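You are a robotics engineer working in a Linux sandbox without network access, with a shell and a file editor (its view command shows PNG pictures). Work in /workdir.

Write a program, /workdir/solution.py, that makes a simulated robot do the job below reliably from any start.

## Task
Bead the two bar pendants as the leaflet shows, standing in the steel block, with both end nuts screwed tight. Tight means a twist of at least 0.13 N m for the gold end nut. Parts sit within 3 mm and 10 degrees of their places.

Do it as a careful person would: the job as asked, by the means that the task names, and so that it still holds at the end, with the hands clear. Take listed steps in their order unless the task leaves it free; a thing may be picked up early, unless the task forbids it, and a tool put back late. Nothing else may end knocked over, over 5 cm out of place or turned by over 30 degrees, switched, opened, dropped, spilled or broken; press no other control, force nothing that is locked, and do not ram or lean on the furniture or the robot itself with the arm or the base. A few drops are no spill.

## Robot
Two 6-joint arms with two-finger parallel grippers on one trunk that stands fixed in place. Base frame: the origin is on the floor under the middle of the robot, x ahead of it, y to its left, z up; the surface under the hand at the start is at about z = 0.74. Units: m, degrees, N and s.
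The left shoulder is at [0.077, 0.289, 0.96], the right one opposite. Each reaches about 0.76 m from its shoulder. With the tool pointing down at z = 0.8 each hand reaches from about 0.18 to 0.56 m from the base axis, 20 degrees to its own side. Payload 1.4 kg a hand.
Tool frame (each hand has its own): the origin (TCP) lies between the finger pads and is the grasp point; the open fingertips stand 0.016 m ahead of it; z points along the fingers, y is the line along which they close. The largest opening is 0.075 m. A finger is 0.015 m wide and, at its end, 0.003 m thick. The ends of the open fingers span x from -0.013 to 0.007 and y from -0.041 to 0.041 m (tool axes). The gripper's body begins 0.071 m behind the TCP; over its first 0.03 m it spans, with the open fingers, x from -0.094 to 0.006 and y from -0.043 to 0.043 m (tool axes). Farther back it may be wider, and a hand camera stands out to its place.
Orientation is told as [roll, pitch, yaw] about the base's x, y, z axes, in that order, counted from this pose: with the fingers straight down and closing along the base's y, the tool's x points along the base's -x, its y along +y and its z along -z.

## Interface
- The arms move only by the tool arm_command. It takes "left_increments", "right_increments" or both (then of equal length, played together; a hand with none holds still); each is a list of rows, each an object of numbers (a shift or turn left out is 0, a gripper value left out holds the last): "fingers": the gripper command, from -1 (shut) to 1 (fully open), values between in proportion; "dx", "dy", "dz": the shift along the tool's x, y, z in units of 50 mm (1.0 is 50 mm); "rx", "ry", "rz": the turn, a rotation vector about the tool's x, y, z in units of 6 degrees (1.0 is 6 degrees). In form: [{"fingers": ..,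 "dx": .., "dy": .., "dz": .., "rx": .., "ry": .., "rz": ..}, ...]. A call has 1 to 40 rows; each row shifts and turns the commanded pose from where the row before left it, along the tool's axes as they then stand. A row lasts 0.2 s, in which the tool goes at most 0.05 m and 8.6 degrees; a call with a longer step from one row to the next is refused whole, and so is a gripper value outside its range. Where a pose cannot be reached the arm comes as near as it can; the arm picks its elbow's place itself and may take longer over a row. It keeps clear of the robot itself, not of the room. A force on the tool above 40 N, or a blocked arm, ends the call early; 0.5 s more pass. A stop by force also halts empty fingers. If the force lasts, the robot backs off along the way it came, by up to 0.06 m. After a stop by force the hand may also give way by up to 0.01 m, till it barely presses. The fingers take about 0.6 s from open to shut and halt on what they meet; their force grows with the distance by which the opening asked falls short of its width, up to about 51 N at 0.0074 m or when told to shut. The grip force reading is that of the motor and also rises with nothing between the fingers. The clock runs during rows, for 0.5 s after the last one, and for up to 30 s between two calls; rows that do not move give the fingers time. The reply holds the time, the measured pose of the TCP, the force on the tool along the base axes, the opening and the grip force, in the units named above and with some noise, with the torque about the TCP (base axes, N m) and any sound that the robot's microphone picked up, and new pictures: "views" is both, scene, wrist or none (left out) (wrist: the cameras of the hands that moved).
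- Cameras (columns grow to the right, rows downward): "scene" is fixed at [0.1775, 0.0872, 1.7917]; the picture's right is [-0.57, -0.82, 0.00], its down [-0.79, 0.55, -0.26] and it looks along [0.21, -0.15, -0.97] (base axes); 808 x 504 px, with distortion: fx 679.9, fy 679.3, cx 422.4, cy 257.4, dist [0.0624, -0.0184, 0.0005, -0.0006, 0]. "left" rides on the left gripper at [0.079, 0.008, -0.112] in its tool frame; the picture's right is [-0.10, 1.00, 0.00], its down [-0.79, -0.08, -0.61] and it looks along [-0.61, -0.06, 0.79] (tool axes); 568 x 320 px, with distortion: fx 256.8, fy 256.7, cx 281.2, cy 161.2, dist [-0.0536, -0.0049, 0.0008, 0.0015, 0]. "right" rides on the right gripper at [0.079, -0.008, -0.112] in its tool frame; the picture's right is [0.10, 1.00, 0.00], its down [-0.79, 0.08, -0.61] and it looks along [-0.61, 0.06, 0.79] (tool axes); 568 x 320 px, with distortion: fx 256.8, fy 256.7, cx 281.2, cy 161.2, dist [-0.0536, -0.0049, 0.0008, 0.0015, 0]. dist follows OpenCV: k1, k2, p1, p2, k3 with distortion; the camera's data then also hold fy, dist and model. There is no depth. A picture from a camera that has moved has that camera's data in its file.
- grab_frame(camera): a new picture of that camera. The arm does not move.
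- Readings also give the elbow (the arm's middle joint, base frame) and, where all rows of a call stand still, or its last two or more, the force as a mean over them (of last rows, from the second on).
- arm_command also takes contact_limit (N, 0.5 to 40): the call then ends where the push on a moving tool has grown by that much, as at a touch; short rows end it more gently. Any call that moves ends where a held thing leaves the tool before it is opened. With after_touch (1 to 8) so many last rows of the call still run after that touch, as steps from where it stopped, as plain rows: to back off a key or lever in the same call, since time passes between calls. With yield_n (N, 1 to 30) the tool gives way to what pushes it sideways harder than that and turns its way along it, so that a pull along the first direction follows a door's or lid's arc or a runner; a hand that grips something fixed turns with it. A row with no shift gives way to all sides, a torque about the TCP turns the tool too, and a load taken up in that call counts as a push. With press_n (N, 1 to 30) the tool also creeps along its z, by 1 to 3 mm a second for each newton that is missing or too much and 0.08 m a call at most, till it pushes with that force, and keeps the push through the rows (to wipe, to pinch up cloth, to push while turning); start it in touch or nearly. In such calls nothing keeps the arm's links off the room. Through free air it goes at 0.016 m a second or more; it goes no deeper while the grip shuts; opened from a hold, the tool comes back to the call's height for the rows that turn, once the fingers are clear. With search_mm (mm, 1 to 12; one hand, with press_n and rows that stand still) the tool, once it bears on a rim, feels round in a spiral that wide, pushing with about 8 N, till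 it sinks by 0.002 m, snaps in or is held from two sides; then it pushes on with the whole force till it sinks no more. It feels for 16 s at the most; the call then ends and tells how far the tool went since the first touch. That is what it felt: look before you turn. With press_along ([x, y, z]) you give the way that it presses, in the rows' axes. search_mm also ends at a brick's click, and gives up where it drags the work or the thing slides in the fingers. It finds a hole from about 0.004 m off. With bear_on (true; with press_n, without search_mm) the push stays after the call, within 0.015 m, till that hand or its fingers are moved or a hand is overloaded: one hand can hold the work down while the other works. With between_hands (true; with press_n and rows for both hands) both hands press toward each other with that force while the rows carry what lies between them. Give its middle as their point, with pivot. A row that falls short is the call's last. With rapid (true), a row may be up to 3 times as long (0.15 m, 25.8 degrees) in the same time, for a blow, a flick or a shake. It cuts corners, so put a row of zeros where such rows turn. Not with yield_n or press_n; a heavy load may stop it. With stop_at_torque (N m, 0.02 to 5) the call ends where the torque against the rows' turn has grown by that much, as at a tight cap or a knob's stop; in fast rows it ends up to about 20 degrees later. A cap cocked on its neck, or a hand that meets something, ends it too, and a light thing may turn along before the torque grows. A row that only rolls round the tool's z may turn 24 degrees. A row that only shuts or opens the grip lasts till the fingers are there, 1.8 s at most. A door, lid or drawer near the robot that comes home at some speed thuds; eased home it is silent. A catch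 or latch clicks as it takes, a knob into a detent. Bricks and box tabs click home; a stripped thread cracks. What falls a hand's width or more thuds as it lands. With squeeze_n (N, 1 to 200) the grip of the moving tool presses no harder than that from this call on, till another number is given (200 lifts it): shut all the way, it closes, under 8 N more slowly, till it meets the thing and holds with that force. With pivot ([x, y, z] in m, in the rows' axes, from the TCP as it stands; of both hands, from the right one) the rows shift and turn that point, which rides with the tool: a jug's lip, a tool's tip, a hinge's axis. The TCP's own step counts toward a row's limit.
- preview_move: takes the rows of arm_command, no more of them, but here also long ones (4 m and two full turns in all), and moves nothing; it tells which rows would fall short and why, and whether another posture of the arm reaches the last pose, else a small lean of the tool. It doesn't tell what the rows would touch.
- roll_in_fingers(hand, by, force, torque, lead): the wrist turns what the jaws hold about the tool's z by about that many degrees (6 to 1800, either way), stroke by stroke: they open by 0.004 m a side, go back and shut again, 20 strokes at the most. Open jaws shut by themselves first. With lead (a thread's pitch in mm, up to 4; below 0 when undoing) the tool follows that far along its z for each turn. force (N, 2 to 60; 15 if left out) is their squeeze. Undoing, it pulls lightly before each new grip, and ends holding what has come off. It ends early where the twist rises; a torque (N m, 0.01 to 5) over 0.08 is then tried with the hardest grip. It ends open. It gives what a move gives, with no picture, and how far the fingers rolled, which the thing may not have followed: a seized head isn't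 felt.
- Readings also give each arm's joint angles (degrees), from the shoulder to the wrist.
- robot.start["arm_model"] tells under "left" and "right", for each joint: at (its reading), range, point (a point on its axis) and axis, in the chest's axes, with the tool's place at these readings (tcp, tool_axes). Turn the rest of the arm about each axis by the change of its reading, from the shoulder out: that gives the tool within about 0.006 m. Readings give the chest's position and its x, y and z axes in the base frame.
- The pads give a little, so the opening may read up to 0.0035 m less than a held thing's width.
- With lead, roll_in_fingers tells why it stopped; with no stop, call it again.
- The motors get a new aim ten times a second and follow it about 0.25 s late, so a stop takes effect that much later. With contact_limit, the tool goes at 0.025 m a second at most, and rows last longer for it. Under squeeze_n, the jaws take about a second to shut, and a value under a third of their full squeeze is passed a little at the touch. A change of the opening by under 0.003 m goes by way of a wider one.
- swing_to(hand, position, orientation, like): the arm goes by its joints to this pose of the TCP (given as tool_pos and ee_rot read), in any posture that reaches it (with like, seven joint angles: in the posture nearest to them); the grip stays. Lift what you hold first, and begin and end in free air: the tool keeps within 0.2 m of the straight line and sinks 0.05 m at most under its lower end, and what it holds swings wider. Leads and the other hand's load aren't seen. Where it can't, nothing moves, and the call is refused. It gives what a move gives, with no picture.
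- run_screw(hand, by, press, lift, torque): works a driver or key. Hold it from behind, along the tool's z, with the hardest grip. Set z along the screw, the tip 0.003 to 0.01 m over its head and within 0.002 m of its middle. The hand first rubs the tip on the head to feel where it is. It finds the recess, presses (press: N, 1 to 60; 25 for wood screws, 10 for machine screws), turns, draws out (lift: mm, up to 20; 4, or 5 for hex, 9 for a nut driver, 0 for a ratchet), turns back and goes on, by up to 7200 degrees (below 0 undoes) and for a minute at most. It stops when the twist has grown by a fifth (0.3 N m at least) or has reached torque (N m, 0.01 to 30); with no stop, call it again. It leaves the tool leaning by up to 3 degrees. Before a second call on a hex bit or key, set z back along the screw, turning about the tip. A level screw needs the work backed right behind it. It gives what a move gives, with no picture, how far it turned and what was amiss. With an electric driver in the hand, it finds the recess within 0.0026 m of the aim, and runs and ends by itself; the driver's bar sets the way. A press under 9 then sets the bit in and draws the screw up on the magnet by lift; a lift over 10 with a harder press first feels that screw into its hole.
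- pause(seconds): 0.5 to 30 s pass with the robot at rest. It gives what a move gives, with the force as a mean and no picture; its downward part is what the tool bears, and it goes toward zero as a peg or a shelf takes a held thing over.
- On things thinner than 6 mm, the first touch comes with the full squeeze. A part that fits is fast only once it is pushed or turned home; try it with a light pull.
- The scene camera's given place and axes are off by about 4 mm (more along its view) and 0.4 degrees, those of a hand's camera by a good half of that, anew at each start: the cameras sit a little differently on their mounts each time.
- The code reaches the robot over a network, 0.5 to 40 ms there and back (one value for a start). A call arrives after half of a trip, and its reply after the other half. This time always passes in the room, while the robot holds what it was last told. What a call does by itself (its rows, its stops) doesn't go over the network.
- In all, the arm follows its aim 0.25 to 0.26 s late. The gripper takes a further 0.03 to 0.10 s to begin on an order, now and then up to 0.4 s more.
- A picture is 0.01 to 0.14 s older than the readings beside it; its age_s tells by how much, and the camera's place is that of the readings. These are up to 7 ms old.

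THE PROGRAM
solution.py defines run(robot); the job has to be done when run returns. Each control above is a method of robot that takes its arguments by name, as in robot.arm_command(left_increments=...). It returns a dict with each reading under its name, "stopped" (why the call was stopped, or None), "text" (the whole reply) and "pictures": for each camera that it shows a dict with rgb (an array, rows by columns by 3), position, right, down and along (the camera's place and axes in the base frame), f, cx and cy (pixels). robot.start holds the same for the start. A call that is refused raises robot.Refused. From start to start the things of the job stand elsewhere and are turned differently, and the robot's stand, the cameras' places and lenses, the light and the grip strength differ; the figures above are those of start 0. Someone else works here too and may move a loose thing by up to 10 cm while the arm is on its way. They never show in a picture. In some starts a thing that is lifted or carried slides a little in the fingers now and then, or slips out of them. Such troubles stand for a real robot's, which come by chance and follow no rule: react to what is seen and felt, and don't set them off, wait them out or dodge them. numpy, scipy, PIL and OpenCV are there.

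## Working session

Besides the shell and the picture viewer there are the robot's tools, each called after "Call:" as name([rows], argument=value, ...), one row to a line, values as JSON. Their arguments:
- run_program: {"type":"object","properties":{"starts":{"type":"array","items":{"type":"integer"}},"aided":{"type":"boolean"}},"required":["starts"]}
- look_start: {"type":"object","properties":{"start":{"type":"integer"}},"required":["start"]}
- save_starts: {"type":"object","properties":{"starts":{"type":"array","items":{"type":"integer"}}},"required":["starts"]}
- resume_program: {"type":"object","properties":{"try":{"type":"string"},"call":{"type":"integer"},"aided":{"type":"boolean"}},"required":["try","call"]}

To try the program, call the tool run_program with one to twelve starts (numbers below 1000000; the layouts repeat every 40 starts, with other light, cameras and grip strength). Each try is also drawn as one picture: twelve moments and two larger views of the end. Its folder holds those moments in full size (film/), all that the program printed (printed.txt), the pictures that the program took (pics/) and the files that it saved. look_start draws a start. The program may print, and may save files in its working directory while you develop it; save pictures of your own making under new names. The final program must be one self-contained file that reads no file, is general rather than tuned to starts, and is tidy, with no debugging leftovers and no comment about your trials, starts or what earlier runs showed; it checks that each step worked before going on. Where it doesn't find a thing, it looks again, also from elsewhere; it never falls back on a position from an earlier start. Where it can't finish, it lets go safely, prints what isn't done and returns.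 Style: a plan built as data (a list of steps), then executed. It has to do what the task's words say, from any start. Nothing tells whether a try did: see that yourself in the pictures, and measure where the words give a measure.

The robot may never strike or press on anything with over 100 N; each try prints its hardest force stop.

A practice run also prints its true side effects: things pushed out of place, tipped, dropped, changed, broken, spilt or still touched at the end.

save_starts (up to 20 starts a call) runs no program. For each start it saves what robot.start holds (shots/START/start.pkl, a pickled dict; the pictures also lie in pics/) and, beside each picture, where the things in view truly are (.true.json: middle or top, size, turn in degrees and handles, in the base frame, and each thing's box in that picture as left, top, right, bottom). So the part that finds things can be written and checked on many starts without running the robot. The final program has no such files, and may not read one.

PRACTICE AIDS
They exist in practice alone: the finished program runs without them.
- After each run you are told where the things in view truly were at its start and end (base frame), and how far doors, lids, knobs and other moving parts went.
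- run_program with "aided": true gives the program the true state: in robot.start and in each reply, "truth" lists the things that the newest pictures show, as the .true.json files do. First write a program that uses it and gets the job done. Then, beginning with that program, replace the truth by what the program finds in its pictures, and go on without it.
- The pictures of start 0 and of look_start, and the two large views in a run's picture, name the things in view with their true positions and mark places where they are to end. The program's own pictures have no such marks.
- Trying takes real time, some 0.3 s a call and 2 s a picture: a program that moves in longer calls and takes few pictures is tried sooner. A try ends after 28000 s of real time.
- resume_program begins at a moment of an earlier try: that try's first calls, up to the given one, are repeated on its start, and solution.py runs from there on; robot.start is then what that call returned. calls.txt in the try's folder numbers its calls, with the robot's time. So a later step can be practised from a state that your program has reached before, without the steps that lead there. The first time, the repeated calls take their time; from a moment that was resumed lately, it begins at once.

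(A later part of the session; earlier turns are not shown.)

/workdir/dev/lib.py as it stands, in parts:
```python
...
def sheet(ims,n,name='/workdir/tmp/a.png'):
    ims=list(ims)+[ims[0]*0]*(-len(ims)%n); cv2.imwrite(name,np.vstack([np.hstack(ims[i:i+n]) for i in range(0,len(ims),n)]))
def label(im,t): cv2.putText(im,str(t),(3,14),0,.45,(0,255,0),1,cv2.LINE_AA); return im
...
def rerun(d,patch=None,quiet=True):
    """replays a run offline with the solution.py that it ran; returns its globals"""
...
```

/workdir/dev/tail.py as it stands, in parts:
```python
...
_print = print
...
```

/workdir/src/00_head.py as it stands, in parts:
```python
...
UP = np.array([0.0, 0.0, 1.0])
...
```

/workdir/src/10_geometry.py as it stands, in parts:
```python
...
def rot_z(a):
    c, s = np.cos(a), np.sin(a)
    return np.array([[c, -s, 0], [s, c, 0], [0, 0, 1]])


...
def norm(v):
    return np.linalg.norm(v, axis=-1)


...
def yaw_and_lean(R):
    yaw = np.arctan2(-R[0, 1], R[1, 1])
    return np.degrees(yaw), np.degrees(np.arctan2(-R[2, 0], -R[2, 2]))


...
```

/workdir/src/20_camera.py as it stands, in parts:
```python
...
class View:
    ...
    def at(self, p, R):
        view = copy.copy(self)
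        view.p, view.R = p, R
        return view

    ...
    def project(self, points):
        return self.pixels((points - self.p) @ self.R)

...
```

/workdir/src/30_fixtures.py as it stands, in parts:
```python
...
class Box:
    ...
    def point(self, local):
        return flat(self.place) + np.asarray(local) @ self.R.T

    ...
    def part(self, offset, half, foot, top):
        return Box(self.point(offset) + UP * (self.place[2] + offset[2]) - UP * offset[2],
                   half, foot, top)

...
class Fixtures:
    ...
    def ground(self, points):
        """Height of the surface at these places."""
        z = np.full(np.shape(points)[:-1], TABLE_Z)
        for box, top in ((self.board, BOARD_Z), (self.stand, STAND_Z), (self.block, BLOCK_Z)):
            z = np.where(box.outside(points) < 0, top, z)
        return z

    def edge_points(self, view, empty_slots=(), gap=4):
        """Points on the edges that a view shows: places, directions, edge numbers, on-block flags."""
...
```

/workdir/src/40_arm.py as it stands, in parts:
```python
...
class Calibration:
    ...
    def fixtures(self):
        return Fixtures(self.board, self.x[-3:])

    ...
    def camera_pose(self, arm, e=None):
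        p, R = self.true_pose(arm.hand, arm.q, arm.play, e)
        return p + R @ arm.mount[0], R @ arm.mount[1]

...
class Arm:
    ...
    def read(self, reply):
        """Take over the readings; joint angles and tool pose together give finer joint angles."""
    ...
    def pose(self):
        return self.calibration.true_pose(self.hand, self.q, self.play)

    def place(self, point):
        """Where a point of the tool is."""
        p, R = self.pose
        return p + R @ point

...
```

```bash
cd /workdir && cat src/60_job.py exp/aid.py exp/a1.py dev/tail.py dev/lib.py dev/build.py dev/strip.py
```

```text
# ---------------------------------------------------------------- the job

PARK = {"left": np.array([0.22, 0.42, 0.97]), "right": np.array([0.22, -0.42, 0.97])}
SIGN = {"left": 1, "right": -1}
SEARCH = np.array([[0, 0], [0, 0], [-1.3, 0], [1.3, 0], [0, 0], [-2.6, 0], [2.6, 0], [0, 1.3], [0, -1.3]]) / 1000


class Job:
    """The robot's skills, and what it knows of the work."""

    def __init__(self, robot):
        self.robot = robot
        self.calibration = Calibration()
        self.arms = {hand: Arm(robot, hand, self.calibration) for hand in HANDS}
        self.arm = None
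        self.hold = None
        self.parts = []
        self.strung = {side: [] for side in HANDS}

    @property
    def fixtures(self):
        return self.calibration.fixtures()

    def choices(self, side, part):
        others = [other for other in self.parts if other is not part]
        return Choices(self.arms, self.fixtures, others, self.strung, side)

    # ---- arms

    def park(self):
        """Move the working arm out of the way."""
        arm, self.arm = self.arm, None
        if arm:
            place = PARK[arm.hand]
            arm.travel((place, attitude(arm.bearing(place), 12)))

    def use(self, arm):
        if arm is not self.arm:
            self.park()
        self.arm = arm
        return arm

    # ---- looking

    def look(self, arm):
        """The hand's newest picture, posed by the fixtures that it shows."""
        view = arm.picture()
        if self.hold:
            held = self.hold.part.moved(self.hold.point, self.hold.axis)
            view.hidden |= cover(view, [held.points], 5)
        empty = [side for side in HANDS if not self.strung[side]]
        view.located = self.calibration.locate(arm, view, empty)
        log("look", arm.hand[0], view.located, f"{view.fits.sum()}/{len(view.fits)}")
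        return view

    def get_bearings(self):
        """Park the arms, find the board, and learn each arm's errors from pictures of it."""
        for hand, arm in self.arms.items():
            arm.learn_mount()
            arm.anchor()
            arm.go((PARK[hand], attitude(arm.bearing(PARK[hand]), 12)))
        scene = View(self.robot.grab_frame(camera="scene")["pictures"]["scene"])
        board = board_guesses(scene)[0]
        self.calibration.start_over(board)
        views = []
        for hand, arm in self.arms.items():
            self.use(arm)
            s = SIGN[hand]
            for (x, y, z), yaw, lean, opening in (
                    ((-0.09, 0.12, 0.93), -25, 15, 0.04), ((-0.06, 0.02, 0.9), -10, 25, 0.02),
                    ((0.01, 0.06, 0.91), -90, -15, 0.075), ((0.01, 0.19, 0.91), -90, -15, 0.075),
                    ((0.01, 0.33, 0.91), -80, -15, 0.075)):
                pose = self.fixtures.board.point([x, s * y, z]), attitude(s * yaw, lean)
                arm.travel(arm.eased(pose), opening=opening, look=True)
                arm.learn_mount()
                views.append(self.look(arm))
        self.survey(scene, views)

    def survey(self, scene, views):
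        raise NotImplementedError

    def find(self, name):
        found = [part for part in self.parts if part.name == name]
        if not found:
            raise Trouble(f"no {name} was found")
        return max(found, key=lambda part: part.centre[1])

    def sighted(self, view, part, doubt):
        """The part's middle, from its outline in a picture and the height at which it rests."""
        prior = np.diag([doubt, doubt, 1e-4]) ** 2
        reaches = (8, 6, 4, 3, 2, 2) if doubt > 0.003 else (4, 3, 2, 2)
        d, _, fits, _ = fit_shape(view, part.points, prior, reaches)
        log("sighted", part.name, d * 1e3, round(fits.mean(), 2), (part.centre + d) * 1e3)
        if len(fits) < 10 or fits.mean() < 0.4:
            raise Trouble(f"the {part.name} was not where it had been seen")
        return part.centre + flat(d)

    def measure_hold(self, view):
        """Find the held part in the picture; its height in the fingers is known from the grip."""
        arm, part, point, axis = self.hold
        view = view.at(*arm.mount)
        view.hidden = np.zeros_like(view.hidden)
        ray = unit(point - view.p)
        prior = 0.002 ** 2 * (np.eye(3) - 0.99 * np.outer(ray, ray))
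        d, _, fits, _ = fit_shape(view, part.moved(point, axis).points, prior, (4, 3, 2, 2))
        ray = unit(point + d - view.p)
        seen = view.p + ray * ((point - view.p) @ axis) / (ray @ axis)
        log("hold", seen * 1e3, (seen - point) * 1e3, round(fits.mean(), 2))
        self.hold = self.hold._replace(point=seen)

    def rod_tip(self, view, side):
        """Where the tip of a seated bar is."""
        tip = self.fixtures.slot(side) + BAR_HEIGHT * UP
        bare = 0.055 - 0.012 * (len(self.strung[side]) - 1)
        rod = np.maximum(ROD, [-1, -1, 0.002 - bare])
        d, _, fits, _ = fit_shape(view, tip + rod, np.diag([0.001, 0.001, 1e-4]) ** 2, (3, 2, 2))
        log("rod", d * 1e3, round(fits.mean(), 2))
        return tip + flat(d)

    # ---- taking and putting down

    def pick(self, part, grip):
        """Set the fingertips down on either side of a part, and shut them on it."""
        arm, R, point, opening = grip
        self.use(arm)
        floor = float(self.fixtures.ground(part.centre))
        height = R[2] @ (point - fingertip(R))

        def level():
            return flat(part.centre) + (floor + height) * UP

        arm.travel(pose_for(point, level() + 0.025 * UP, R), opening=opening, look=True)
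        part.centre = self.sighted(self.look(arm), part, 0.004)
        for _ in range(4):
            arm.go(pose_for(point, level() + 0.007 * UP, R), step=0.006)
            if not arm.press_down(point, level(), R):
                raise Trouble("the fingertips did not meet the surface")
            above = arm.place(point)[2] - level()[2]
            log("touch", round(above * 1e3, 1))
            if above > 0.005:
                raise Trouble("the fingertips came down on something")
            self.calibration.touched(arm, point, level()[2])
            part.centre = self.sighted(self.look(arm), part, 0.002)
            off = (level() - arm.place(point)) @ rot_z(np.radians(yaw_and_lean(R)[0]))
            log("off", off * 1e3)
            if abs(off[0]) < 0.0025 and abs(off[1]) < 0.0035:
                break
        p, R = arm.pose
        arm.fingers(0, squeeze_n=part.kind.squeeze)
        log("shut", round(arm.opening * 1e3, 1))
        if not 0.0095 < arm.opening < 0.0165:
            raise Trouble(f"the fingers did not get hold of the {part.name}")
        middle = ((part.centre - p) @ R) * [1, 0, 1]
        middle += R[2] * (part.centre[2] - floor - R[2] @ (middle - fingertip(R)))
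        self.hold = Hold(arm, part, middle, unit((part.axis @ R) * [1, 0, 1]))
        self.parts.remove(part)
        arm.go((p + 0.004 * UP, R), (p + 0.02 * UP, R), step=0.008, look=True)
        self.measure_hold(self.look(arm))

    def release(self, opening=0.025):
        arm, self.hold = self.hold.arm, None
        arm.fingers(opening)

    def put_down(self, side):
        """Put the held part on a free place of the board."""
        arm, part, point, axis = self.hold
        placing = self.choices(side, part).put_down(self.hold)
        if placing is None:
            raise Trouble("there is no room to put a part down")
        _, place, R = placing
        arm.travel(pose_for(point, place + 0.008 * UP, R))
        arm.press_down(point, place, R)
        self.parts.append(part.moved(flat(arm.place(point)) + (BOARD_Z + part.kind.half) * UP, UP))
        self.release()

    def bring(self, name, side):
        """Get a part into a hand that can put it on; returns the tool's axes for that."""
        for _ in range(6):
            part = self.find(name)
            choices = self.choices(side, part)
            grip = choices.grip(part, self.arm)
            if grip is None:
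                raise Trouble(f"there is no way to grip the {name}")
            yaw = yaw_and_lean(grip.R)[0] - np.degrees(self.fixtures.stand.place[2])
            R = choices.over_slot(Hold(grip.arm, part, grip.point, part.axis @ grip.R), yaw)
            log("grip", name, part.centre, grip.arm.hand, np.round(yaw_and_lean(grip.R)), grip.point * 1e3, R is not None)
            self.pick(part, grip)
            if R is not None:
                return R
            self.put_down(side)
        raise Trouble(f"the {name} could not be brought into reach")

    # ---- putting together

    def insert(self, R, reach, mouth, mouth_in):
        """Lower the held part's end, a reach below its middle, into or onto a mouth; returns that."""
        arm = self.hold.arm

        def end():
            return self.hold.point - reach * self.hold.axis

        ahead = rot_z(np.radians(yaw_and_lean(R)[0]))
        if self.hold.part.kind is BAR:
            ahead = self.fixtures.block.R
        arm.travel(pose_for(end(), mouth + 0.013 * UP, R), look=True)
        for offset in SEARCH:
            view = self.look(arm)
            self.measure_hold(view)
            mouth = mouth_in(view)
            aim = mouth + ahead[:, :2] @ offset
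            log("  over", (arm.place(end()) - mouth) @ ahead * 1e3)
            for _ in range(3):
                arm.go(pose_for(end(), aim + 0.0035 * UP, R), step=0.003)
                log("  near", (arm.place(end()) - mouth) @ ahead * 1e3)
                if norm(flat(arm.place(end()) - aim)) < 0.001:
                    break
                arm.go(pose_for(end(), aim + 0.011 * UP, R), step=0.006)
            arm.follow([pose_for(end(), aim - 0.0045 * UP, R)], step=0.003)
            log("  in", offset * 1e3, (arm.place(end()) - mouth) @ ahead * 1e3)
            if arm.place(end())[2] < mouth[2] - 0.0028:
                return mouth
            arm.go(pose_for(end(), aim + 0.013 * UP, R), step=0.006, look=True)
        raise Trouble(f"the {self.hold.part.name} did not go on")

    def seat(self, name, side):
        """Stand a bar in a slot of the block."""
        R = self.bring(name, side)
        arm = self.hold.arm
        slot = self.insert(R, BAR.half + TAB_LENGTH, self.fixtures.slot(side),
                           lambda view: self.fixtures.slot(side))
        point = self.hold.point
        seated = flat(arm.place(point)) + (slot[2] + BAR.half) * UP
        arm.press_down(point, seated, R)
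        log("seated", (arm.place(point) - slot) * 1e3)
        if arm.place(point)[2] > seated[2] + 0.003:
            raise Trouble("the bar did not go down into its slot")
        self.release()
        self.strung[side].append(name)
        arm.go(pose_for(point, seated + 0.03 * UP, R), pose_for(point, seated + 0.075 * UP, R),
               step=0.02, look=True)
        self.rod_tip(self.look(arm), side)

    def put_on(self, name, side):
        """Bring a bead or a nut onto a bar's tip; returns the tip's place and the tool's axes."""
        R = self.bring(name, side)
        tip = self.fixtures.slot(side) + BAR_HEIGHT * UP
        return self.insert(R, self.hold.part.kind.half, tip, lambda view: self.rod_tip(view, side)), R

    def string(self, name, side):
        """Thread a bead onto a bar and lower it toward the one before."""
        tip, R = self.put_on(name, side)
        arm, _, point, _ = self.hold
        rest = BLOCK_Z + 2 * BAR.half + (2 * len(self.strung[side]) - 1) * BEAD.half
        low = flat(arm.place(point) + tip) / 2 + max(rest + 0.005, tip[2] - 0.025) * UP
        arm.follow([pose_for(point, low, R)], step=0.005)
        log("lowered", (arm.place(point) - low) * 1e3)
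        self.release()
        self.strung[side].append(name)
        arm.go(pose_for(point, tip + 0.012 * UP, R), step=0.012, look=True)
        self.look(arm)

    def cap(self, name, side):
        """Set a nut on a bar's tip."""
        tip, R = self.put_on(name, side)
        arm, _, point, _ = self.hold
        arm.press_down(point, tip + 0.003 * UP, R)
        log("capped", (arm.place(point) - tip) * 1e3)
        self.release()
        self.strung[side].append(name)
        arm.go(pose_for(point, tip + 0.022 * UP, R), step=0.012, look=True)
        self.look(arm)
def tname(t):
    n=t['name']; return 'bar' if 'bar' in n else 'nut' if 'nut' in n else n.split()[0]
def _survey(self,scene,views):
    seen=[]
    for n,k,r in TAPE.log:
        for t in r.get('truth') or []:
            if not any(t['name']==u['name'] and norm(np.array(t['centre'])-u['centre'])<.008 for u in seen): seen.append(t)
    B=np.array([t for t in seen if 'board' in t['name']][0]['centre'])*[1,1,0]
    TAPE.to_world=lambda c:self.fixtures.board.point(np.array(c)-B)
    log('board',self.fixtures.board.place,B)
    self.parts=[Part('bar',p+UP*BAR.half) for p in self.fixtures.board.point(STAND_ON_BOARD+BARS_IN_STAND)]
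    for t in seen:
        if 'bead' in t['name'].split() or 'nut' in t['name']: self.parts.append(Part(tname(t),TAPE.to_world(t['centre'])))
Job.survey=_survey
PLAN=PLAN[:10]


# ================================================================ development harness
import pickle as _pickle, os as _os, traceback as _tb
np.set_printoptions(precision=2, suppress=True, linewidth=190)


def _pack(r):
    r = dict(r)
    if r.get('pictures'):
        r['pictures'] = {k: dict(v, rgb=cv2.imencode('.png', v['rgb'])[1]) for k, v in r['pictures'].items()}
    return r


def _unpack(r):
    r = dict(r)
    if r.get('pictures'):
        r['pictures'] = {k: dict(v, rgb=cv2.imdecode(v['rgb'], 1)) for k, v in r['pictures'].items()}
    return r


class ReplayEnd(BaseException):
    pass


class Tape:
    """Records calls; replays the first `upto` calls of an old tape before going live."""
    def __init__(s, robot, old=None, upto=None):
        s.robot = robot; s.old = _pickle.load(open(old, 'rb')) if old else None
        s.upto = (len(s.old) - 1 if upto is None else upto) if old else 0
        s.Refused = robot.Refused if robot else type('Refused', (Exception,), {})
        s.start = _unpack(s.old[0][2]) if old else robot.start
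        s.log = [('start', {}, _pack(s.start))]; s.truth = s.start.get('truth'); s.pics = 0; s.t = 0; s.seen = {}

    @property
    def n(s): return len(s.log) - 1

    def __getattr__(s, name):
        def call(**kw):
            i = len(s.log)
            if i <= s.upto:
                if s.old[i][0] != name: raise ReplayEnd(f'diverged at {i}: {name} for {s.old[i][0]}')
                s.log.append(s.old[i]); r = _unpack(s.old[i][2])
            elif s.robot is None: raise ReplayEnd('end of tape')
            else:
                r = getattr(s.robot, name)(**kw); s.log.append((name, kw, _pack(r)))
            if r.get('truth'): s.truth = r['truth']
            s.t = r.get('t', s.t)
            if r.get('stopped'): print('!!!! stopped', i, r['stopped'])
            s.pics += len(r.get('pictures') or {})
            return r
        return call


_print = print


def print(*a, **k):
    if globals().get('TAPE') is None or TAPE.robot is None: _print(*a, **k)
    elif TAPE.n >= TAPE.upto:
        with open('log.txt', 'a') as f: _print(*a, file=f)


def log(*a):
    if globals().get('TAPE') is not None: print(TAPE.n, '%.0f' % TAPE.t, *a)


def run(robot):
    global TAPE
    TAPE = Tape(robot, *RESUME)
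    try:
        MAIN(TAPE)
    except Exception:
        print(_tb.format_exc()); _print(_tb.format_exc()[-300:])
    finally:
        _pickle.dump(TAPE.log, open('tape.pkl', 'wb'))
        _print('calls', TAPE.n, 'pictures', TAPE.pics)
import sys,glob,pickle
sys.path.insert(0,'/workdir/dev')
for _f in sorted(glob.glob('/workdir/src/*.py')): exec(compile(open(_f).read(),_f,'exec'))
_main=globals().get('run')
exec(open('/workdir/dev/tail.py').read())
run=_main
def last_run(start=None): return sorted(glob.glob('/workdir/runs/*_start%s'%('*' if start is None else start)))[-1]
def load_tape(d): return [(n,k,_unpack(r)) for n,k,r in pickle.load(open(d+'/tape.pkl','rb'))]
def crop(rgb,uv,h=40,S=4,flip=False):
    M=np.float32([[1/S,0,uv[0]-h+.5/S],[0,1/S,uv[1]-h+.5/S]])
    im=cv2.warpAffine(np.ascontiguousarray(rgb[...,::-1]),M,(2*h*S,2*h*S),flags=cv2.INTER_CUBIC|cv2.WARP_INVERSE_MAP)
    return im[::-1,::-1].copy() if flip else im
def sheet(ims,n,name='/workdir/tmp/a.png'):
    ims=list(ims)+[ims[0]*0]*(-len(ims)%n); cv2.imwrite(name,np.vstack([np.hstack(ims[i:i+n]) for i in range(0,len(ims),n)]))
def label(im,t): cv2.putText(im,str(t),(3,14),0,.45,(0,255,0),1,cv2.LINE_AA); return im
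def scatter(x,y,cols=None,size=420,title=''):
    x=np.array(x,float);y=np.array(y,float); im=np.full((size,size,3),255,np.uint8)
    def sc(v): lo,hi=v.min(),v.max(); hi+=1e-9; return lo,hi,40+(v-lo)/(hi-lo)*(size-55)
    a,b,u=sc(x); c,d,w=sc(y)
    for t in np.linspace(0,1,5):
        k=int(40+t*(size-55)); cv2.line(im,(k,0),(k,size),(225,)*3); cv2.line(im,(0,size-k),(size,size-k),(225,)*3)
        cv2.putText(im,'%.3g'%(a+t*(b-a)),(k-18,size-8),0,.35,(0,0,0)); cv2.putText(im,'%.3g'%(c+t*(d-c)),(0,size-k),0,.35,(0,0,0))
    for i in range(len(x)): cv2.circle(im,(int(u[i]),size-int(w[i])),3,(0,0,0) if cols is None else tuple(int(t) for t in cols[i]),-1)
    cv2.putText(im,title,(50,12),0,.45,(0,0,0)); return im
def overlay(view,pts,centre=None,h=20,S=10,flip=True,stretch=False):
    uv=view.project(pts); c=uv.mean(0) if centre is None else np.array(centre,float)
    im=crop(view.rgb,c,h,S)
    if stretch: im=((im-float(im.min()))/(float(im.max())-im.min())*255).astype(np.uint8)
    for u in (uv-c+h)*S-.5: cv2.circle(im,(int(u[0]*4),int(u[1]*4)),5,(0,255,0),-1,cv2.LINE_AA,2)
    return im[::-1,::-1].copy() if flip else im
def replay(exp,tape,upto=None):
    """runs an experiment file on a tape, offline"""
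    global TAPE
    TAPE=Tape(None,tape+'/tape.pkl',upto); exec(open(exp).read(),globals())
    try: run(TAPE)
    except ReplayEnd as e: _print(e)
def rerun(d,patch=None,quiet=True):
    """replays a run offline with the solution.py that it ran; returns its globals"""
    s=open(d+'/solution.py').read(); G={'__name__':'x'}; exec(compile(s,'old','exec'),G)
    if quiet: G['print']=lambda *a,**k:None
    if patch: patch(G)
    G['TAPE']=G['Tape'](None,d+'/tape.pkl')
    try: G['MAIN'](G['TAPE'])
    except BaseException as e: _print('  end:',repr(e)[:100])
    return G
"""build.py [final] | [experiment.py] [tape upto]"""
import sys,glob
def source(): return '\n\n'.join(open(f).read().rstrip('\n')+'\n' for f in sorted(glob.glob('/workdir/src/*.py')))
if __name__=='__main__':
    a=sys.argv[1:]; s=source()
    if a[:1]!=['final']:
        if a and a[0].endswith('.py'): s+='\n\n'+open(a.pop(0)).read()
        s+='\nMAIN = run\nRESUME = %r\n'%((a[0],int(a[1])) if a else (),)+open('/workdir/dev/tail.py').read()
    compile(s,'solution.py','exec'); open('/workdir/solution.py','w').write(s)
"""strip.py run from [to] [h S n dy]: crops around the fingertips"""
import sys
exec(open('/workdir/dev/lib.py').read())
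a=sys.argv[1:]; d=a[0] if '/' in a[0] else sorted(glob.glob('/workdir/runs/'+a[0]+'*'))[-1]
v=[int(x) for x in a[1:]]; v+= [0,9999,36,4,5,0][len(v):]
T=load_tape(d); ims=[]
for i,(n,k,r) in enumerate(T):
    if v[0]<=i<=v[1] and r.get('pictures'):
        for h,p in r['pictures'].items():
            if h=='scene': continue
            ims.append(label(crop(p['rgb'],(280,125-v[5]),v[2],v[3],True) if v[2] else np.ascontiguousarray(p['rgb'][::-1,::-1,::-1]),f'{i} {h[0]}'))
sheet(ims,v[4])
```

```bash
cd /workdir && for s in 40 41 44 53; do echo == $s; awk '/===== seat/{p=1} /===== string/{p=0} p' runs/016_start$s/log.txt | grep -E "=====|hold|  in |seated|shut|Trouble|off" | cut -c1-100 | head -42; done
```

```text
== 40
16 46 ===== seat bar left
20 55 off [-0.17  2.14 -0.75]
21 57 shut 12.6
22 58 hold [ 2.16 -0.27 12.75] [ 0.63 -0.27 -0.25] 0.72
23 62 hold [ 2.12 -0.33 12.76] [-0.04 -0.06  0.02] 0.67
29 70   in [0. 0.] [1.77 2.75 2.2 ]
30 72 hold [ 2.17 -0.3  12.74] [ 0.05  0.03 -0.02] 0.74
34 77   in [0. 0.] [1.73 0.42 2.11]
35 78 hold [ 2.01 -0.29 12.81] [-0.15  0.    0.06] 0.72
37 81   in [-1.3  0. ] [0.07 0.5  1.28]
38 82 hold [ 2.05 -0.27 12.79] [ 0.03  0.02 -0.01] 0.72
45 90   in [1.3 0. ] [2.36 0.28 1.85]
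46 91 hold [ 2.09 -0.3  12.77] [ 0.05 -0.03 -0.02] 0.69
48 94   in [0. 0.] [1.26 1.19 2.67]
49 96 hold [ 2.03 -0.27 12.8 ] [-0.06  0.03  0.02] 0.72
56 104   in [-2.6  0. ] [-1.03  1.41  4.1 ]
57 105 hold [ 1.98 -0.29 12.82] [-0.05 -0.01  0.02] 0.71
64 114   in [2.6 0. ] [3.68 0.52 1.64]
65 115 hold [ 2.14 -0.28 12.76] [ 0.16  0.01 -0.06] 0.78
67 118   in [0.  1.3] [-0.35  0.04  0.81]
68 119 hold [ 1.99 -0.26 12.81] [-0.15  0.02  0.06] 0.71
70 122   in [ 0.  -1.3] [ 0.13 -1.2  -3.43]
71 123 seated [-0.49 -1.01  7.42]
73 126 ===== seat bar right
77 134 off [-1.39 -0.68 -1.41]
78 136 shut 12.9
79 138 hold [ 4.08  0.03 12.  ] [ 1.41  0.02 -0.55] 0.98
80 142 hold [ 3.95  0.01 12.05] [-0.13 -0.02  0.05] 0.78
86 150   in [0. 0.] [1.05 0.83 2.95]
87 151 hold [ 4.02  0.01 12.02] [ 0.07 -0.   -0.03] 0.88
89 154   in [0. 0.] [-0.03  0.52 -0.01]
90 155 hold [ 4.01  0.   12.03] [-0.01 -0.01  0.01] 0.91
92 158   in [-1.3  0. ] [ 0.17  0.25 -1.21]
93 160 hold [ 4.01  0.01 12.03] [ 0.    0.01 -0.  ] 0.91
95 162   in [1.3 0. ] [2.84 1.24 0.58]
96 164 hold [ 4.05  0.02 12.01] [ 0.04  0.01 -0.02] 0.9
98 166   in [0. 0.] [1.33 0.71 0.78]
99 168 hold [ 4.04  0.01 12.01] [-0.01 -0.01  0.  ] 0.93
103 173   in [-2.6  0. ] [-2.37  0.27  0.99]
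104 174 hold [ 3.99  0.01 12.03] [-0.05 -0.    0.02] 0.9
111 182   in [2.6 0. ] [2.73 0.18 0.57]
112 184 hold [ 4.    0.01 12.03] [ 0.01  0.01 -0.  ] 0.9
== 41
16 46 ===== seat bar left
20 55 off [ 2.08  0.42 -1.55]
21 56 shut 13.2
22 58 hold [ 1.71  0.07 12.9 ] [ 2.29  0.07 -0.88] 0.88
23 62 hold [ 2.37  0.27 12.65] [ 0.66  0.2  -0.25] 0.64
30 71   in [0. 0.] [-0.94  0.08  1.18]
31 73 hold [ 2.45  0.29 12.62] [ 0.08  0.02 -0.03] 0.55
33 76   in [0. 0.] [-0.19 -0.27  1.09]
34 77 hold [ 2.22  0.25 12.7 ] [-0.22 -0.04  0.08] 0.66
36 80   in [-1.3  0. ] [-1.24 -0.44 -3.77]
37 81 seated [-1.67  0.09  6.16]
39 84 ===== seat bar right
43 92 off [ 1.01  0.08 -1.43]
44 94 shut 12.7
45 95 hold [ 3.12 -0.09 12.36] [ 2.71 -0.09 -1.04] 0.93
46 99 hold [ 2.7  -0.25 12.52] [-0.43 -0.16  0.16] 0.54
50 104   in [0. 0.] [-0.68 -0.4  -5.73]
51 106 seated [-0.56 -0.42  5.75]
== 44
16 46 ===== seat bar left
20 55 off [ 4.19  1.64 -1.69]
23 58 off [ 0.64  0.86 -1.62]
24 60 shut 12.8
25 62 hold [ 3.6   0.09 12.18] [ 2.84  0.1  -1.09] 0.95
26 65 hold [ 2.88 -0.02 12.46] [-0.73 -0.11  0.28] 0.6
33 74   in [0. 0.] [-1.99 -1.43  1.43]
34 76 hold [ 2.97  0.03 12.42] [ 0.1   0.05 -0.04] 0.7
38 81   in [0. 0.] [0.63 0.83 1.25]
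39 82 hold [ 3.03 -0.07 12.4 ] [ 0.05 -0.1  -0.02] 0.68
43 87   in [-1.3  0. ] [-1.18  0.63  0.65]
44 89 hold [ 2.96 -0.09 12.43] [-0.07 -0.02  0.03] 0.62
51 98   in [1.3 0. ] [ 1.76 -0.93  1.49]
52 99 hold [ 3.04 -0.02 12.4 ] [ 0.08  0.07 -0.03] 0.7
59 109   in [0. 0.] [-0.01 -0.3  -1.  ]
60 110 hold [ 3.   -0.07 12.41] [-0.04 -0.05  0.02] 0.7
62 113   in [-2.6  0. ] [-2.58 -0.46  1.42]
63 115 hold [ 3.01 -0.06 12.41] [ 0.01  0.01 -0.  ] 0.63
70 124   in [2.6 0. ] [ 0.23 -0.31 -7.32]
71 126 seated [0.14 0.03 5.89]
73 128 ===== seat bar right
77 136 off [ 3.68  0.31 -1.58]
80 138 off [-0.62  0.65 -1.73]
81 140 shut 12.9
82 142 hold [ 4.84  0.04 11.7 ] [ 2.88  0.03 -1.13] 0.97
83 146 hold [ 4.33 -0.2  11.9 ] [-0.5  -0.24  0.2 ] 0.68
90 155   in [0. 0.] [-1.36  0.26 -5.43]
91 157 seated [-0.5  -0.11  5.74]
== 53
16 45 ===== seat bar left
20 54 off [ 0.97  1.   -0.48]
21 56 shut 12.9
22 58 hold [ 1.36 -0.01 13.02] [ 0.92 -0.01 -0.35] 0.75
23 62 hold [ 1.39  0.49 13.01] [ 0.02  0.5  -0.01] 0.54
29 70   in [0. 0.] [-0.97 -0.18 -1.3 ]
30 72 hold [ 1.71  0.48 12.89] [ 0.33 -0.01 -0.12] 0.71
34 77   in [0. 0.] [-0.58  0.12 -1.93]
35 79 hold [ 1.87  0.49 12.83] [ 0.15  0.01 -0.06] 0.65
41 86   in [-1.3  0. ] [-0.58  0.01 -1.68]
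42 88 hold [ 1.99  0.47 12.79] [ 0.12 -0.02 -0.05] 0.67
46 93   in [1.3 0. ] [ 0.64  0.03 -1.  ]
47 95 hold [ 1.11  0.49 13.12] [-0.88  0.02  0.33] 0.58
51 100   in [0. 0.] [ 0.09  0.2  -1.56]
52 102 hold [ 1.94  0.42 12.8 ] [ 0.83 -0.07 -0.31] 0.73
56 107   in [-2.6  0. ] [-2.26  0.28 -0.78]
57 109 hold [ 1.98  0.44 12.79] [ 0.04  0.02 -0.02] 0.67
61 114   in [2.6 0. ] [ 1.77 -0.16 -0.8 ]
62 116 hold [ 1.87 -0.14 12.83] [-0.1  -0.58  0.04] 0.7
64 119   in [0.  1.3] [-0.74  1.43 -1.54]
65 120 hold [ 2.1   0.36 12.74] [ 0.23  0.5  -0.09] 0.63
72 130   in [ 0.  -1.3] [-0.32 -0.14 -1.25]
    raise Trouble(f"the {self.hold.part.name} did not go on")
<run_path>.Trouble: the bar did not go on
```

```bash
cd /workdir && cat > tmp/t.py <<'E'
exec(open('/workdir/dev/lib.py').read())
def patch(G):
    J=G['Job']; mh=J.measure_hold; A=G['Arm']; fg=A.fingers; S={}
    def truth(name,near):
        T=G['TAPE']; c=[(T.to_world(t['centre']),t) for t in T.truth if 'centre' in t and G['tname'](t)==name]
        return min(c,key=lambda a:norm(a[0]-near)) if c else (None,None)
    def measure(self,view):
        p0=self.hold.point.copy(); mh(self,view); arm=self.hold.arm; p,R=arm.pose
        c,t=truth(self.hold.part.name,arm.place(p0))
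        if c is None: return
        if self.hold.part.name=='bar': c=c-UP*(0.026-0.0045)
        F=rot_z(np.radians(yaw_and_lean(R)[0])); first=S.get('id') is not self.hold.part; 
        S['k']=0 if first else S['k']+1; S['id']=self.hold.part
        if S['k']<2: _print(G['TAPE'].n,self.hold.part.name.ljust(6),arm.hand[0],'lean %2.0f'%yaw_and_lean(R)[1],'truth-before',(c-arm.place(p0))@F*1e3,'truth-after',(c-arm.place(self.hold.point))@F*1e3,'true height over tip %.1f'%(1e3*(c[2]-arm.place(G['fingertip'](R))[2])), t.get('tilt',''))
    J.measure_hold=measure
    def fingers(self,opening,*a,**k):
        if opening==0:
            p,R=self.pose; tip=self.place(G['fingertip'](R)); _print('   tip over floor %.1f'%(1e3*(tip[2]-self.calibration.fixtures().ground(tip))), 'q3 %.0f'%np.degrees(self.q[2]))
        return fg(self,opening,*a,**k)
    A.fingers=fingers
for s in (44,41,53):
    _print('==',s); G=rerun('runs/016_start%d'%s,patch)
_print([t for t in G['TAPE'].truth if 'bar' in t['name']])
E
python3 tmp/t.py
```

```text
== 44
   tip over floor 1.6 q3 27
25 bar    r lean 21 truth-before [-1.18  0.27 -1.52] truth-after [ 1.86  0.17 -1.51] true height over tip 3.0 0
26 bar    r lean 21 truth-before [ 0.67 -0.84 -1.68] truth-after [-0.11 -0.73 -1.68] true height over tip 2.8 1
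   tip over floor 1.7 q3 28
82 bar    r lean 22 truth-before [-0.88  0.7  -1.84] truth-after [ 2.22  0.66 -1.83] true height over tip 2.7 0
83 bar    r lean 21 truth-before [ 1.25 -0.49 -1.45] truth-after [ 0.71 -0.25 -1.44] true height over tip 3.1 1
   tip over floor -0.4 q3 27
106 red    l lean 21 truth-before [ 0.55  0.78 -0.23] truth-after [ 0.07  1.04 -0.23] true height over tip 5.8 0
107 red    l lean 20 truth-before [ 0.75 -0.4  -0.48] truth-after [ 0.79 -0.64 -0.48] true height over tip 5.5 0
   tip over floor 0.7 q3 29
120 green  l lean 21 truth-before [-2.9  -2.32 -0.55] truth-after [-2.34 -2.61 -0.55] true height over tip 5.5 0
121 green  l lean 21 truth-before [-1.86 -1.01 -1.14] truth-after [ 1.15 -0.77 -1.14] true height over tip 4.9 1
   tip over floor 0.6 q3 34
139 white  l lean -0 truth-before [ 2.04 -0.84 -1.85] truth-after [ 2.87 -1.08 -1.85] true height over tip 4.1 1
   tip over floor 0.7 q3 14
148 white  l lean 21 truth-before [-2.48 -1.66 -0.6 ] truth-after [ 0.78 -1.69 -0.6 ] true height over tip 5.4 1
149 white  l lean 21 truth-before [ 1.51 -1.04 -1.47] truth-after [ 1.4  -1.24 -1.47] true height over tip 4.5 1
   tip over floor 1.1 q3 19
160 blue   l lean 21 truth-before [-8.01 -1.   -0.83] truth-after [-9.55 -0.78 -0.83] true height over tip 5.2 1
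161 blue   l lean 21 truth-before [-8.71 -1.07 -2.35] truth-after [-8.6  -1.19 -2.35] true height over tip 3.7 1
   tip over floor 1.3 q3 -14
172 black  l lean 25 truth-before [-1.02 -1.65 -1.73] truth-after [ 1.81 -1.86 -1.75] true height over tip 4.3 0
173 black  l lean 25 truth-before [ 1.63 -1.7  -1.45] truth-after [ 1.63 -1.63 -1.45] true height over tip 4.6 0
   tip over floor 0.9 q3 17
187 yellow r lean 21 truth-before [-1.4  -0.27 -1.59] truth-after [ 1.13 -0.   -1.58] true height over tip 4.4 0
188 yellow r lean 21 truth-before [ 0.28  0.44 -1.72] truth-after [ 0.56  0.74 -1.72] true height over tip 4.3 0
   tip over floor 1.4 q3 -26
200 white  l lean 17 truth-before [-5.64 -1.08 -1.64] truth-after [-5.32 -0.74 -1.64] true height over tip 4.3 1
201 white  l lean 17 truth-before [-5.11 -0.62 -1.28] truth-after [-5.98 -0.51 -1.28] true height over tip 4.7 1
   tip over floor 0.4 q3 25
212 blue   l lean -0 truth-before [ 2.5  -0.2  -0.92] truth-after [ 2.25 -0.84 -0.92] true height over tip 5.1 0
   tip over floor 1.3 q3 8
224 blue   l lean 22 truth-before [-0.35 -0.37 -2.02] truth-after [ 2.33 -0.38 -2.01] true height over tip 4.0 0
225 blue   l lean 21 truth-before [ 2.18 -0.43 -1.55] truth-after [ 2.23 -0.49 -1.55] true height over tip 4.4 1
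== 41
   tip over floor 1.5 q3 -6
22 bar    r lean 21 truth-before [-1.16  0.64 -1.64] truth-after [ 1.29  0.57 -1.66] true height over tip 2.8 1
23 bar    r lean 21 truth-before [-0.17  0.28 -1.36] truth-after [ 0.54  0.08 -1.36] true height over tip 3.1 0
   tip over floor 1.4 q3 -4
45 bar    r lean 21 truth-before [-1.44  0.25 -1.33] truth-after [ 1.46  0.33 -1.33] true height over tip 3.2 0
46 bar    r lean 21 truth-before [ 1.17 -0.36 -1.74] truth-after [ 0.71 -0.2  -1.74] true height over tip 2.8 0
  end: Trouble('the red was not where it had been seen')
== 53
   tip over floor 0.5 q3 3
22 bar    r lean 20 truth-before [-0.02 -0.34 -0.61] truth-after [ 0.96 -0.33 -0.62] true height over tip 3.8 2
23 bar    r lean 21 truth-before [-0.6   0.35 -1.  ] truth-after [-0.58 -0.15 -1.  ] true height over tip 3.5 1
  end: Trouble('the bar did not go on')
[{'name': 'gold pendant bar', 'centre': [0.486, -0.117, 0.826], 'size': [0.014, 0.014, 0.076], 'yaw': -95.0, 'tilt': 1, 'foot_top_z': [0.789, 0.864]}, {'name': 'gold pendant bar', 'centre': [0.525, -0.38, 0.79], 'size': [0.014, 0.014, 0.076], 'yaw': -90.0, 'tilt': 0, 'foot_top_z': [0.752, 0.828]}]
```

```bash
cd /workdir && sed -n '/===== string red/,$p' runs/016_start44/log.txt | cut -c1-110 | grep -v look | head -130
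```

```text
93 160 ===== string red left
93 160 grip red [0.42 0.33 0.75] left [ 5. 21.] [ 1.    0.   11.57] True
95 167 sighted red [ 0.46 -2.1  -0.  ] 0.46 [418.46 327.9  746.  ]
100 174 touch -7.5
101 174 sighted red [ 0.83  0.46 -0.02] 0.7 [419.29 328.36 745.98]
101 174 off [10.2  -2.36  0.73]
103 177 touch 0.1
104 177 sighted red [-1.2  -0.38 -0.02] 0.66 [418.09 327.98 745.98]
104 177 off [1.43 0.12 0.43]
105 179 shut 14.1
106 181 hold [-0.79 -0.25 12.23] [-0.45 -0.25  0.17] 0.76
107 185 hold [-0.75 -0.02 12.22] [ 0.04  0.24 -0.01] 0.97
107 185 rod [-0.34  0.99 -0.02] 0.97
107 185   over [-2.93 -0.61 12.48]
108 187   near [-1.09  0.14  2.71]
110 189   near [-0.09 -0.06  3.55]
111 191   in [0. 0.] [ 0.66  0.01 -4.03]
112 193 lowered [-0.43  0.42  1.71]
114 195 ===== string green right
114 195 grip green [0.28 0.   0.76] left [-54.  21.] [ 1.    0.   11.57] True
115 199 sighted green [ 2.11  1.12 -0.03] 0.91 [282.11   1.12 755.97]
117 202 touch 0.8
118 202 sighted green [0.05 0.12 0.  ] 0.85 [282.16   1.24 756.  ]
118 202 off [ 0.31  0.35 -0.72]
119 204 shut 14.4
120 206 hold [ 1.24  0.29 11.48] [ 0.52  0.29 -0.2 ] 0.39
121 209 hold [ 4.04  0.05 10.4 ] [ 2.8  -0.25 -1.08] 0.92
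121 209 rod [-0.39  0.52 -0.01] 0.95
121 209   over [-0.52 -6.33 16.14]
122 211   near [ 0.28 -1.3   5.56]
124 213   near [-0.12 -0.97  2.95]
125 214   in [0. 0.] [3.53 0.5  0.61]
126 216 hold [ 4.12  0.05 10.37] [ 0.08  0.01 -0.03] 0.87
126 216 rod [-0.1   0.43 -0.01] 0.84
126 216   over [-0.34 -1.22 10.83]
127 217   near [0.99 0.61 3.07]
129 220   near [0.64 0.26 4.45]
130 221   in [0. 0.] [-1.02  0.48 -5.52]
131 223 lowered [-0.61  0.16 -1.82]
133 226 ===== string white left
133 226 grip white [0.21 0.08 0.75] left [-41.  -0.] [-0.  0. 10.] False
134 238 sighted white [-0.52  0.51 -0.  ] 0.83 [208.48  83.51 746.  ]
136 242 touch 2.0
137 242 sighted white [0.44 0.13 0.01] 0.62 [208.92  83.64 746.01]
137 242 off [ 2.11 -0.46 -0.66]
138 244 shut 13.6
139 246 hold [-1.28  0.24 10.03] [0.83 0.24 0.01] 0.85
142 253 grip white [0.39 0.05 0.76] left [-37.  21.] [ 1.    0.   11.57] True
143 257 sighted white [ 1.26 -0.41 -0.  ] 0.75 [393.49  50.71 756.  ]
145 260 touch 0.8
146 260 sighted white [0.36 0.03 0.02] 0.88 [393.86  50.74 756.02]
146 260 off [ 2.02  1.82 -0.65]
147 262 shut 13.5
148 264 hold [ 2.15  0.03 11.12] [ 3.05  0.03 -1.16] 0.92
149 267 hold [ 2.06  0.22 11.16] [-0.1   0.19  0.04] 0.75
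149 267 rod [-0.38  0.92 -0.01] 0.95
149 267   over [ 0.08 -0.62 11.47]
150 269   near [-0.3   0.45  2.4 ]
151 270   in [0. 0.] [-0.25  0.05 -3.59]
152 272 lowered [-0.78 -0.22 -1.5 ]
154 275 ===== string blue right
154 275 grip blue [0.41 0.12 0.76] left [-27.  21.] [ 1.    0.   11.57] True
155 278 sighted blue [ 1.52  0.79 -0.01] 0.91 [414.52 118.79 755.99]
157 282 touch 1.6
158 282 sighted blue [ 0.45  0.26 -0.01] 0.95 [414.96 119.05 755.99]
158 282 off [ 2.06  0.82 -1.05]
159 284 shut 14.0
160 286 hold [-2.37 -0.21 12.81] [-1.44 -0.21  0.54] 0.41
161 289 hold [-2.28 -0.08 12.77] [ 0.1   0.12 -0.04] 0.34
161 289 rod [ 0.27 -0.48  0.  ] 0.84
161 289   over [-1.52 -1.86 13.35]
162 291   near [ 0.17 -0.52  3.3 ]
163 292   in [0. 0.] [-0.41 -0.74 -5.68]
164 294 lowered [ 0.94 -0.61 -0.61]
166 297 ===== string black left
166 297 grip black [0.51 0.06 0.75] left [-28.  25.] [ 1.18  0.   11.72] True
167 301 sighted black [ 1.16  0.46 -0.03] 0.96 [511.16  59.46 745.97]
169 304 touch 1.4
170 304 sighted black [ 0.5   0.01 -0.01] 0.76 [511.66  59.47 745.99]
170 304 off [ 0.24  0.1  -1.27]
171 306 shut 14.5
172 308 hold [ 3.54  0.22 10.62] [ 2.57  0.21 -1.21] 0.9
173 312 hold [ 3.54  0.14 10.62] [ 0.   -0.07 -0.  ] 0.92
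173 312 rod [-0.05  0.38 -0.01] 0.97
173 312   over [-1.44 -0.78 16.45]
174 313   near [-1.99 -0.6   1.32]
176 316   near [0.52 0.37 3.17]
177 317   in [0. 0.] [-0.44 -0.66 -4.93]
178 319 lowered [-0.4   0.24 -0.05]
180 321 ===== string yellow right
180 321 grip yellow [ 0.44 -0.2   0.76] right [30. 21.] [ 1.    0.   11.57] True
182 331 sighted yellow [ 0.74 -0.25 -0.03] 0.84 [ 441.74 -197.25  755.97]
184 334 touch 1.7
185 334 sighted yellow [-0.2  -0.05 -0.01] 0.64 [ 441.55 -197.3   755.99]
185 334 off [-0.12 -0.59 -0.9 ]
186 336 shut 13.6
187 338 hold [ 3.48 -0.27 10.62] [ 2.36 -0.27 -0.91] 0.7
188 341 hold [ 3.73 -0.56 10.52] [ 0.26 -0.29 -0.1 ] 0.63
188 341 rod [-0.75 -0.73 -0.02] 0.79
188 341   over [-0.12 -0.71 13.72]
189 343   near [ 0.3  -0.35  3.31]
190 344   in [0. 0.] [ 0.44  0.34 -4.25]
191 346 lowered [0.54 0.41 0.31]
193 349 ===== string white left
193 349 grip white [ 0.44 -0.03  0.76] left [-41.  17.] [ 0.82  0.   11.37] True
195 359 sighted white [0.86 0.41 0.01] 0.84 [440.86 -29.59 756.01]
197 362 touch 1.8
198 362 sighted white [-0.02  0.02  0.02] 0.85 [440.84 -29.58 756.02]
198 362 off [ 0.29  0.23 -1.41]
199 364 shut 13.3
200 366 hold [ 0.85 -0.35 11.35] [ 0.31 -0.35 -0.1 ] 0.5
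201 369 hold [ 0.02 -0.46 11.61] [-0.83 -0.11  0.25] 0.42
201 369 rod [ 0.05  0.48 -0.01] 0.94
201 369   over [ 2.01 -2.09 15.28]
202 371   near [0.2  0.62 3.01]
203 372   in [0. 0.] [-0.82 -0.15 -6.3 ]
204 373 lowered [-1.22  0.27 -2.31]
206 376 ===== string blue right
206 376 grip blue [0.21 0.05 0.75] left [-59.  -0.] [-0.  0. 10.] False
207 391 sighted blue [ 0.38  1.76 -0.01] 0.69 [213.38  47.76 745.99]
209 394 touch 1.0
210 394 sighted blue [-0.3   0.84 -0.  ] 0.88 [213.08  48.59 746.  ]
210 394 off [ 1.36 -0.45 -0.44]
211 397 shut 14.4
212 398 hold [-1.62  0.63 10.05] [-0.25  0.63 -0.  ] 0.81
215 405 grip blue [ 0.28 -0.08  0.76] left [-60.  21.] [ 1.    0.   11.57] True
216 408 sighted blue [-0.44 -2.27 -0.03] 0.94 [281.12 -86.91 755.97]
218 412 touch 1.9
219 412 sighted blue [0.52 2.06 0.  ] 0.81 [281.64 -84.86 756.  ]
219 412 off [ 2.71  1.05 -1.37]
```

```bash
cd /workdir && python3 dev/strip.py 016_start44 95 170 45 2 9 10
```

```text
(no output)
```

View /workdir/tmp/a.png

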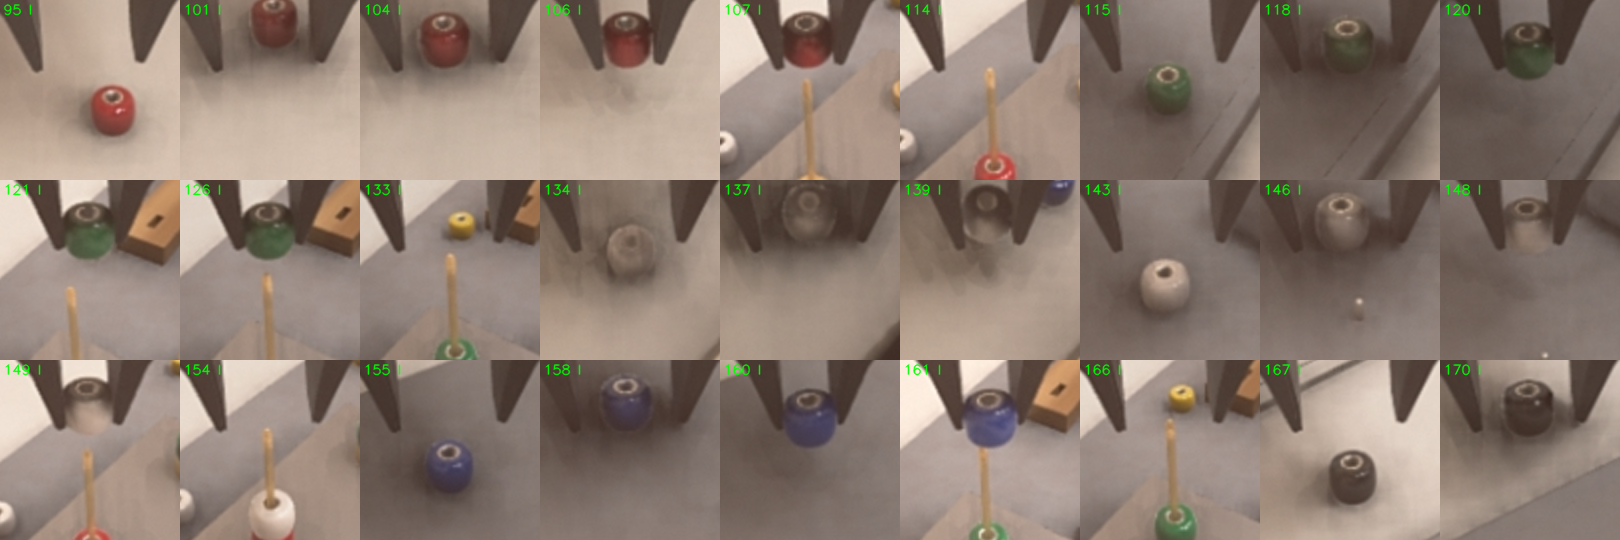

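```bash
cd /workdir && cat > tmp/t.py <<'E'
exec(open('/workdir/dev/lib.py').read())
def patch(G):
    A=G['Arm']; fg=A.fingers; pd=A.press_down
    def fingers(self,opening,*a,**k):
        p,R=self.pose; F=rot_z(np.radians(yaw_and_lean(R)[0])); lag=np.degrees(self.last_aim-self.q)
        r=fg(self,opening,*a,**k)
        if opening==0: _print(G['TAPE'].n,'shut moved',(self.pose[0]-p)@F*1e3,'lag before',lag)
        return r
    A.fingers=fingers
G=rerun('runs/016_start44',patch)
E
python3 tmp/t.py; sed -n '/===== string red/,/shut/p' runs/016_start44/log.txt | cut -c1-110; sed -n '/===== string red/,$p' runs/016_start41/log.txt | cut -c1-110 | head -5;  grep look runs/016_start44/log.txt | head -12
```

```text
24 shut moved [ 0.77  0.44 -0.3 ] lag before [ 0.29  1.6   0.58 -1.43 -0.35  0.38]
81 shut moved [ 0.63 -0.11 -0.1 ] lag before [ 0.33  1.62  0.37 -0.96 -0.51  0.04]
105 shut moved [ 0.25 -0.25 -0.07] lag before [ 0.17  1.41  0.39 -0.99 -0.07 -0.47]
119 shut moved [ 2.55 -0.77  0.07] lag before [ 0.07  1.44  0.55 -1.13 -0.33 -0.45]
138 shut moved [ 0.18 -0.94  0.01] lag before [ 0.36  1.66  0.77 -1.96 -0.49 -0.53]
147 shut moved [2.44 0.79 0.28] lag before [ 0.45  1.51  0.51 -1.25 -0.44 -0.64]
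159 shut moved [ 6.28  0.1  -0.22] lag before [ 0.46  1.41  0.06 -1.89  0.08 -0.43]
171 shut moved [ 1.   -0.4  -0.17] lag before [ 0.38  1.32  0.8  -1.15 -0.72 -0.55]
186 shut moved [ 1.24 -0.36  0.08] lag before [ 0.1   1.35  0.66 -1.4   0.28 -0.04]
199 shut moved [ 4.6  -0.19 -0.06] lag before [ 0.39  1.24  0.19 -1.41  0.12 -0.46]
211 shut moved [ 0.32 -0.38 -0.04] lag before [-0.24  1.18  1.23 -2.33 -0.38  0.29]
223 shut moved [ 0.49 -0.05  0.13] lag before [ 0.05  1.32  0.8  -1.12 -0.22  0.13]
93 160 ===== string red left
93 160 grip red [0.42 0.33 0.75] left [ 5. 21.] [ 1.    0.   11.57] True
95 167 look l True 75/131
95 167 sighted red [ 0.46 -2.1  -0.  ] 0.46 [418.46 327.9  746.  ]
100 174 touch -7.5
101 174 look l True 105/161
101 174 sighted red [ 0.83  0.46 -0.02] 0.7 [419.29 328.36 745.98]
101 174 off [10.2  -2.36  0.73]
103 177 touch 0.1
104 177 look l True 103/156
104 177 sighted red [-1.2  -0.38 -0.02] 0.66 [418.09 327.98 745.98]
104 177 off [1.43 0.12 0.43]
105 179 shut 14.1
53 109 ===== string red left
53 109 grip red [ 0.61 -0.09  0.75] right [21. 28.] [-1.19  0.   13.13] True
54 113 look r False 22/160
54 113 sighted red [ 0.25 -0.06 -0.  ] 0.24 [609.25 -90.06 746.  ]
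Traceback (most recent call last):
6 13 look l True 298/338
7 16 look l True 312/360
8 20 look l True 202/227
9 22 look l True 80/117
10 24 look l True 71/102
12 34 look r True 319/373
13 37 look r True 306/397
14 42 look r True 114/174
15 44 look r True 170/203
16 46 look r True 106/169
17 52 look r True 339/404
20 55 look r True 327/394
```

```bash
cd /workdir && cat > tmp/t.py <<'E'
exec(open('/workdir/dev/lib.py').read())
ims=[]
def mk(calls):
  def patch(G):
    J=G['Job']; lk=J.look
    def look(self,arm):
        before=self.calibration.camera_pose(arm); v=lk(self,arm); T=G['TAPE']
        if T.n in calls:
            im=cv2.resize(np.ascontiguousarray(v.rgb[...,::-1]),None,fx=1.4,fy=1.4)
            for w,col in ((v.at(*before),(0,0,255)),(v,(0,255,0))):
                pts=self.fixtures.edge_points(w)[0]
                if hasattr(T,'to_world'): pts=np.vstack([pts]+[T.to_world(t['centre']) for t in T.truth if 'bead' in t['name']])
                for u in w.project(pts): cv2.circle(im,(int(u[0]*1.4),int(u[1]*1.4)),1,col,-1)
            ims.append(label(im[::-1,::-1].copy(),T.n)); _print(T.n,np.degrees(arm.q))
        return v
    J.look=look
  return patch
rerun('runs/016_start44',mk((10,95,101)));rerun('runs/016_start41',mk((54,)))
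sheet(ims,2)
E
python3 tmp/t.py
```

```text
  end: TypeError('Tape.__getattr__.<locals>.call() takes 0 positional arguments but 1 was given')
54 [ 20.9   77.21 -65.1  -38.01  -0.5   -0.61]
  end: Trouble('the red was not where it had been seen')
```

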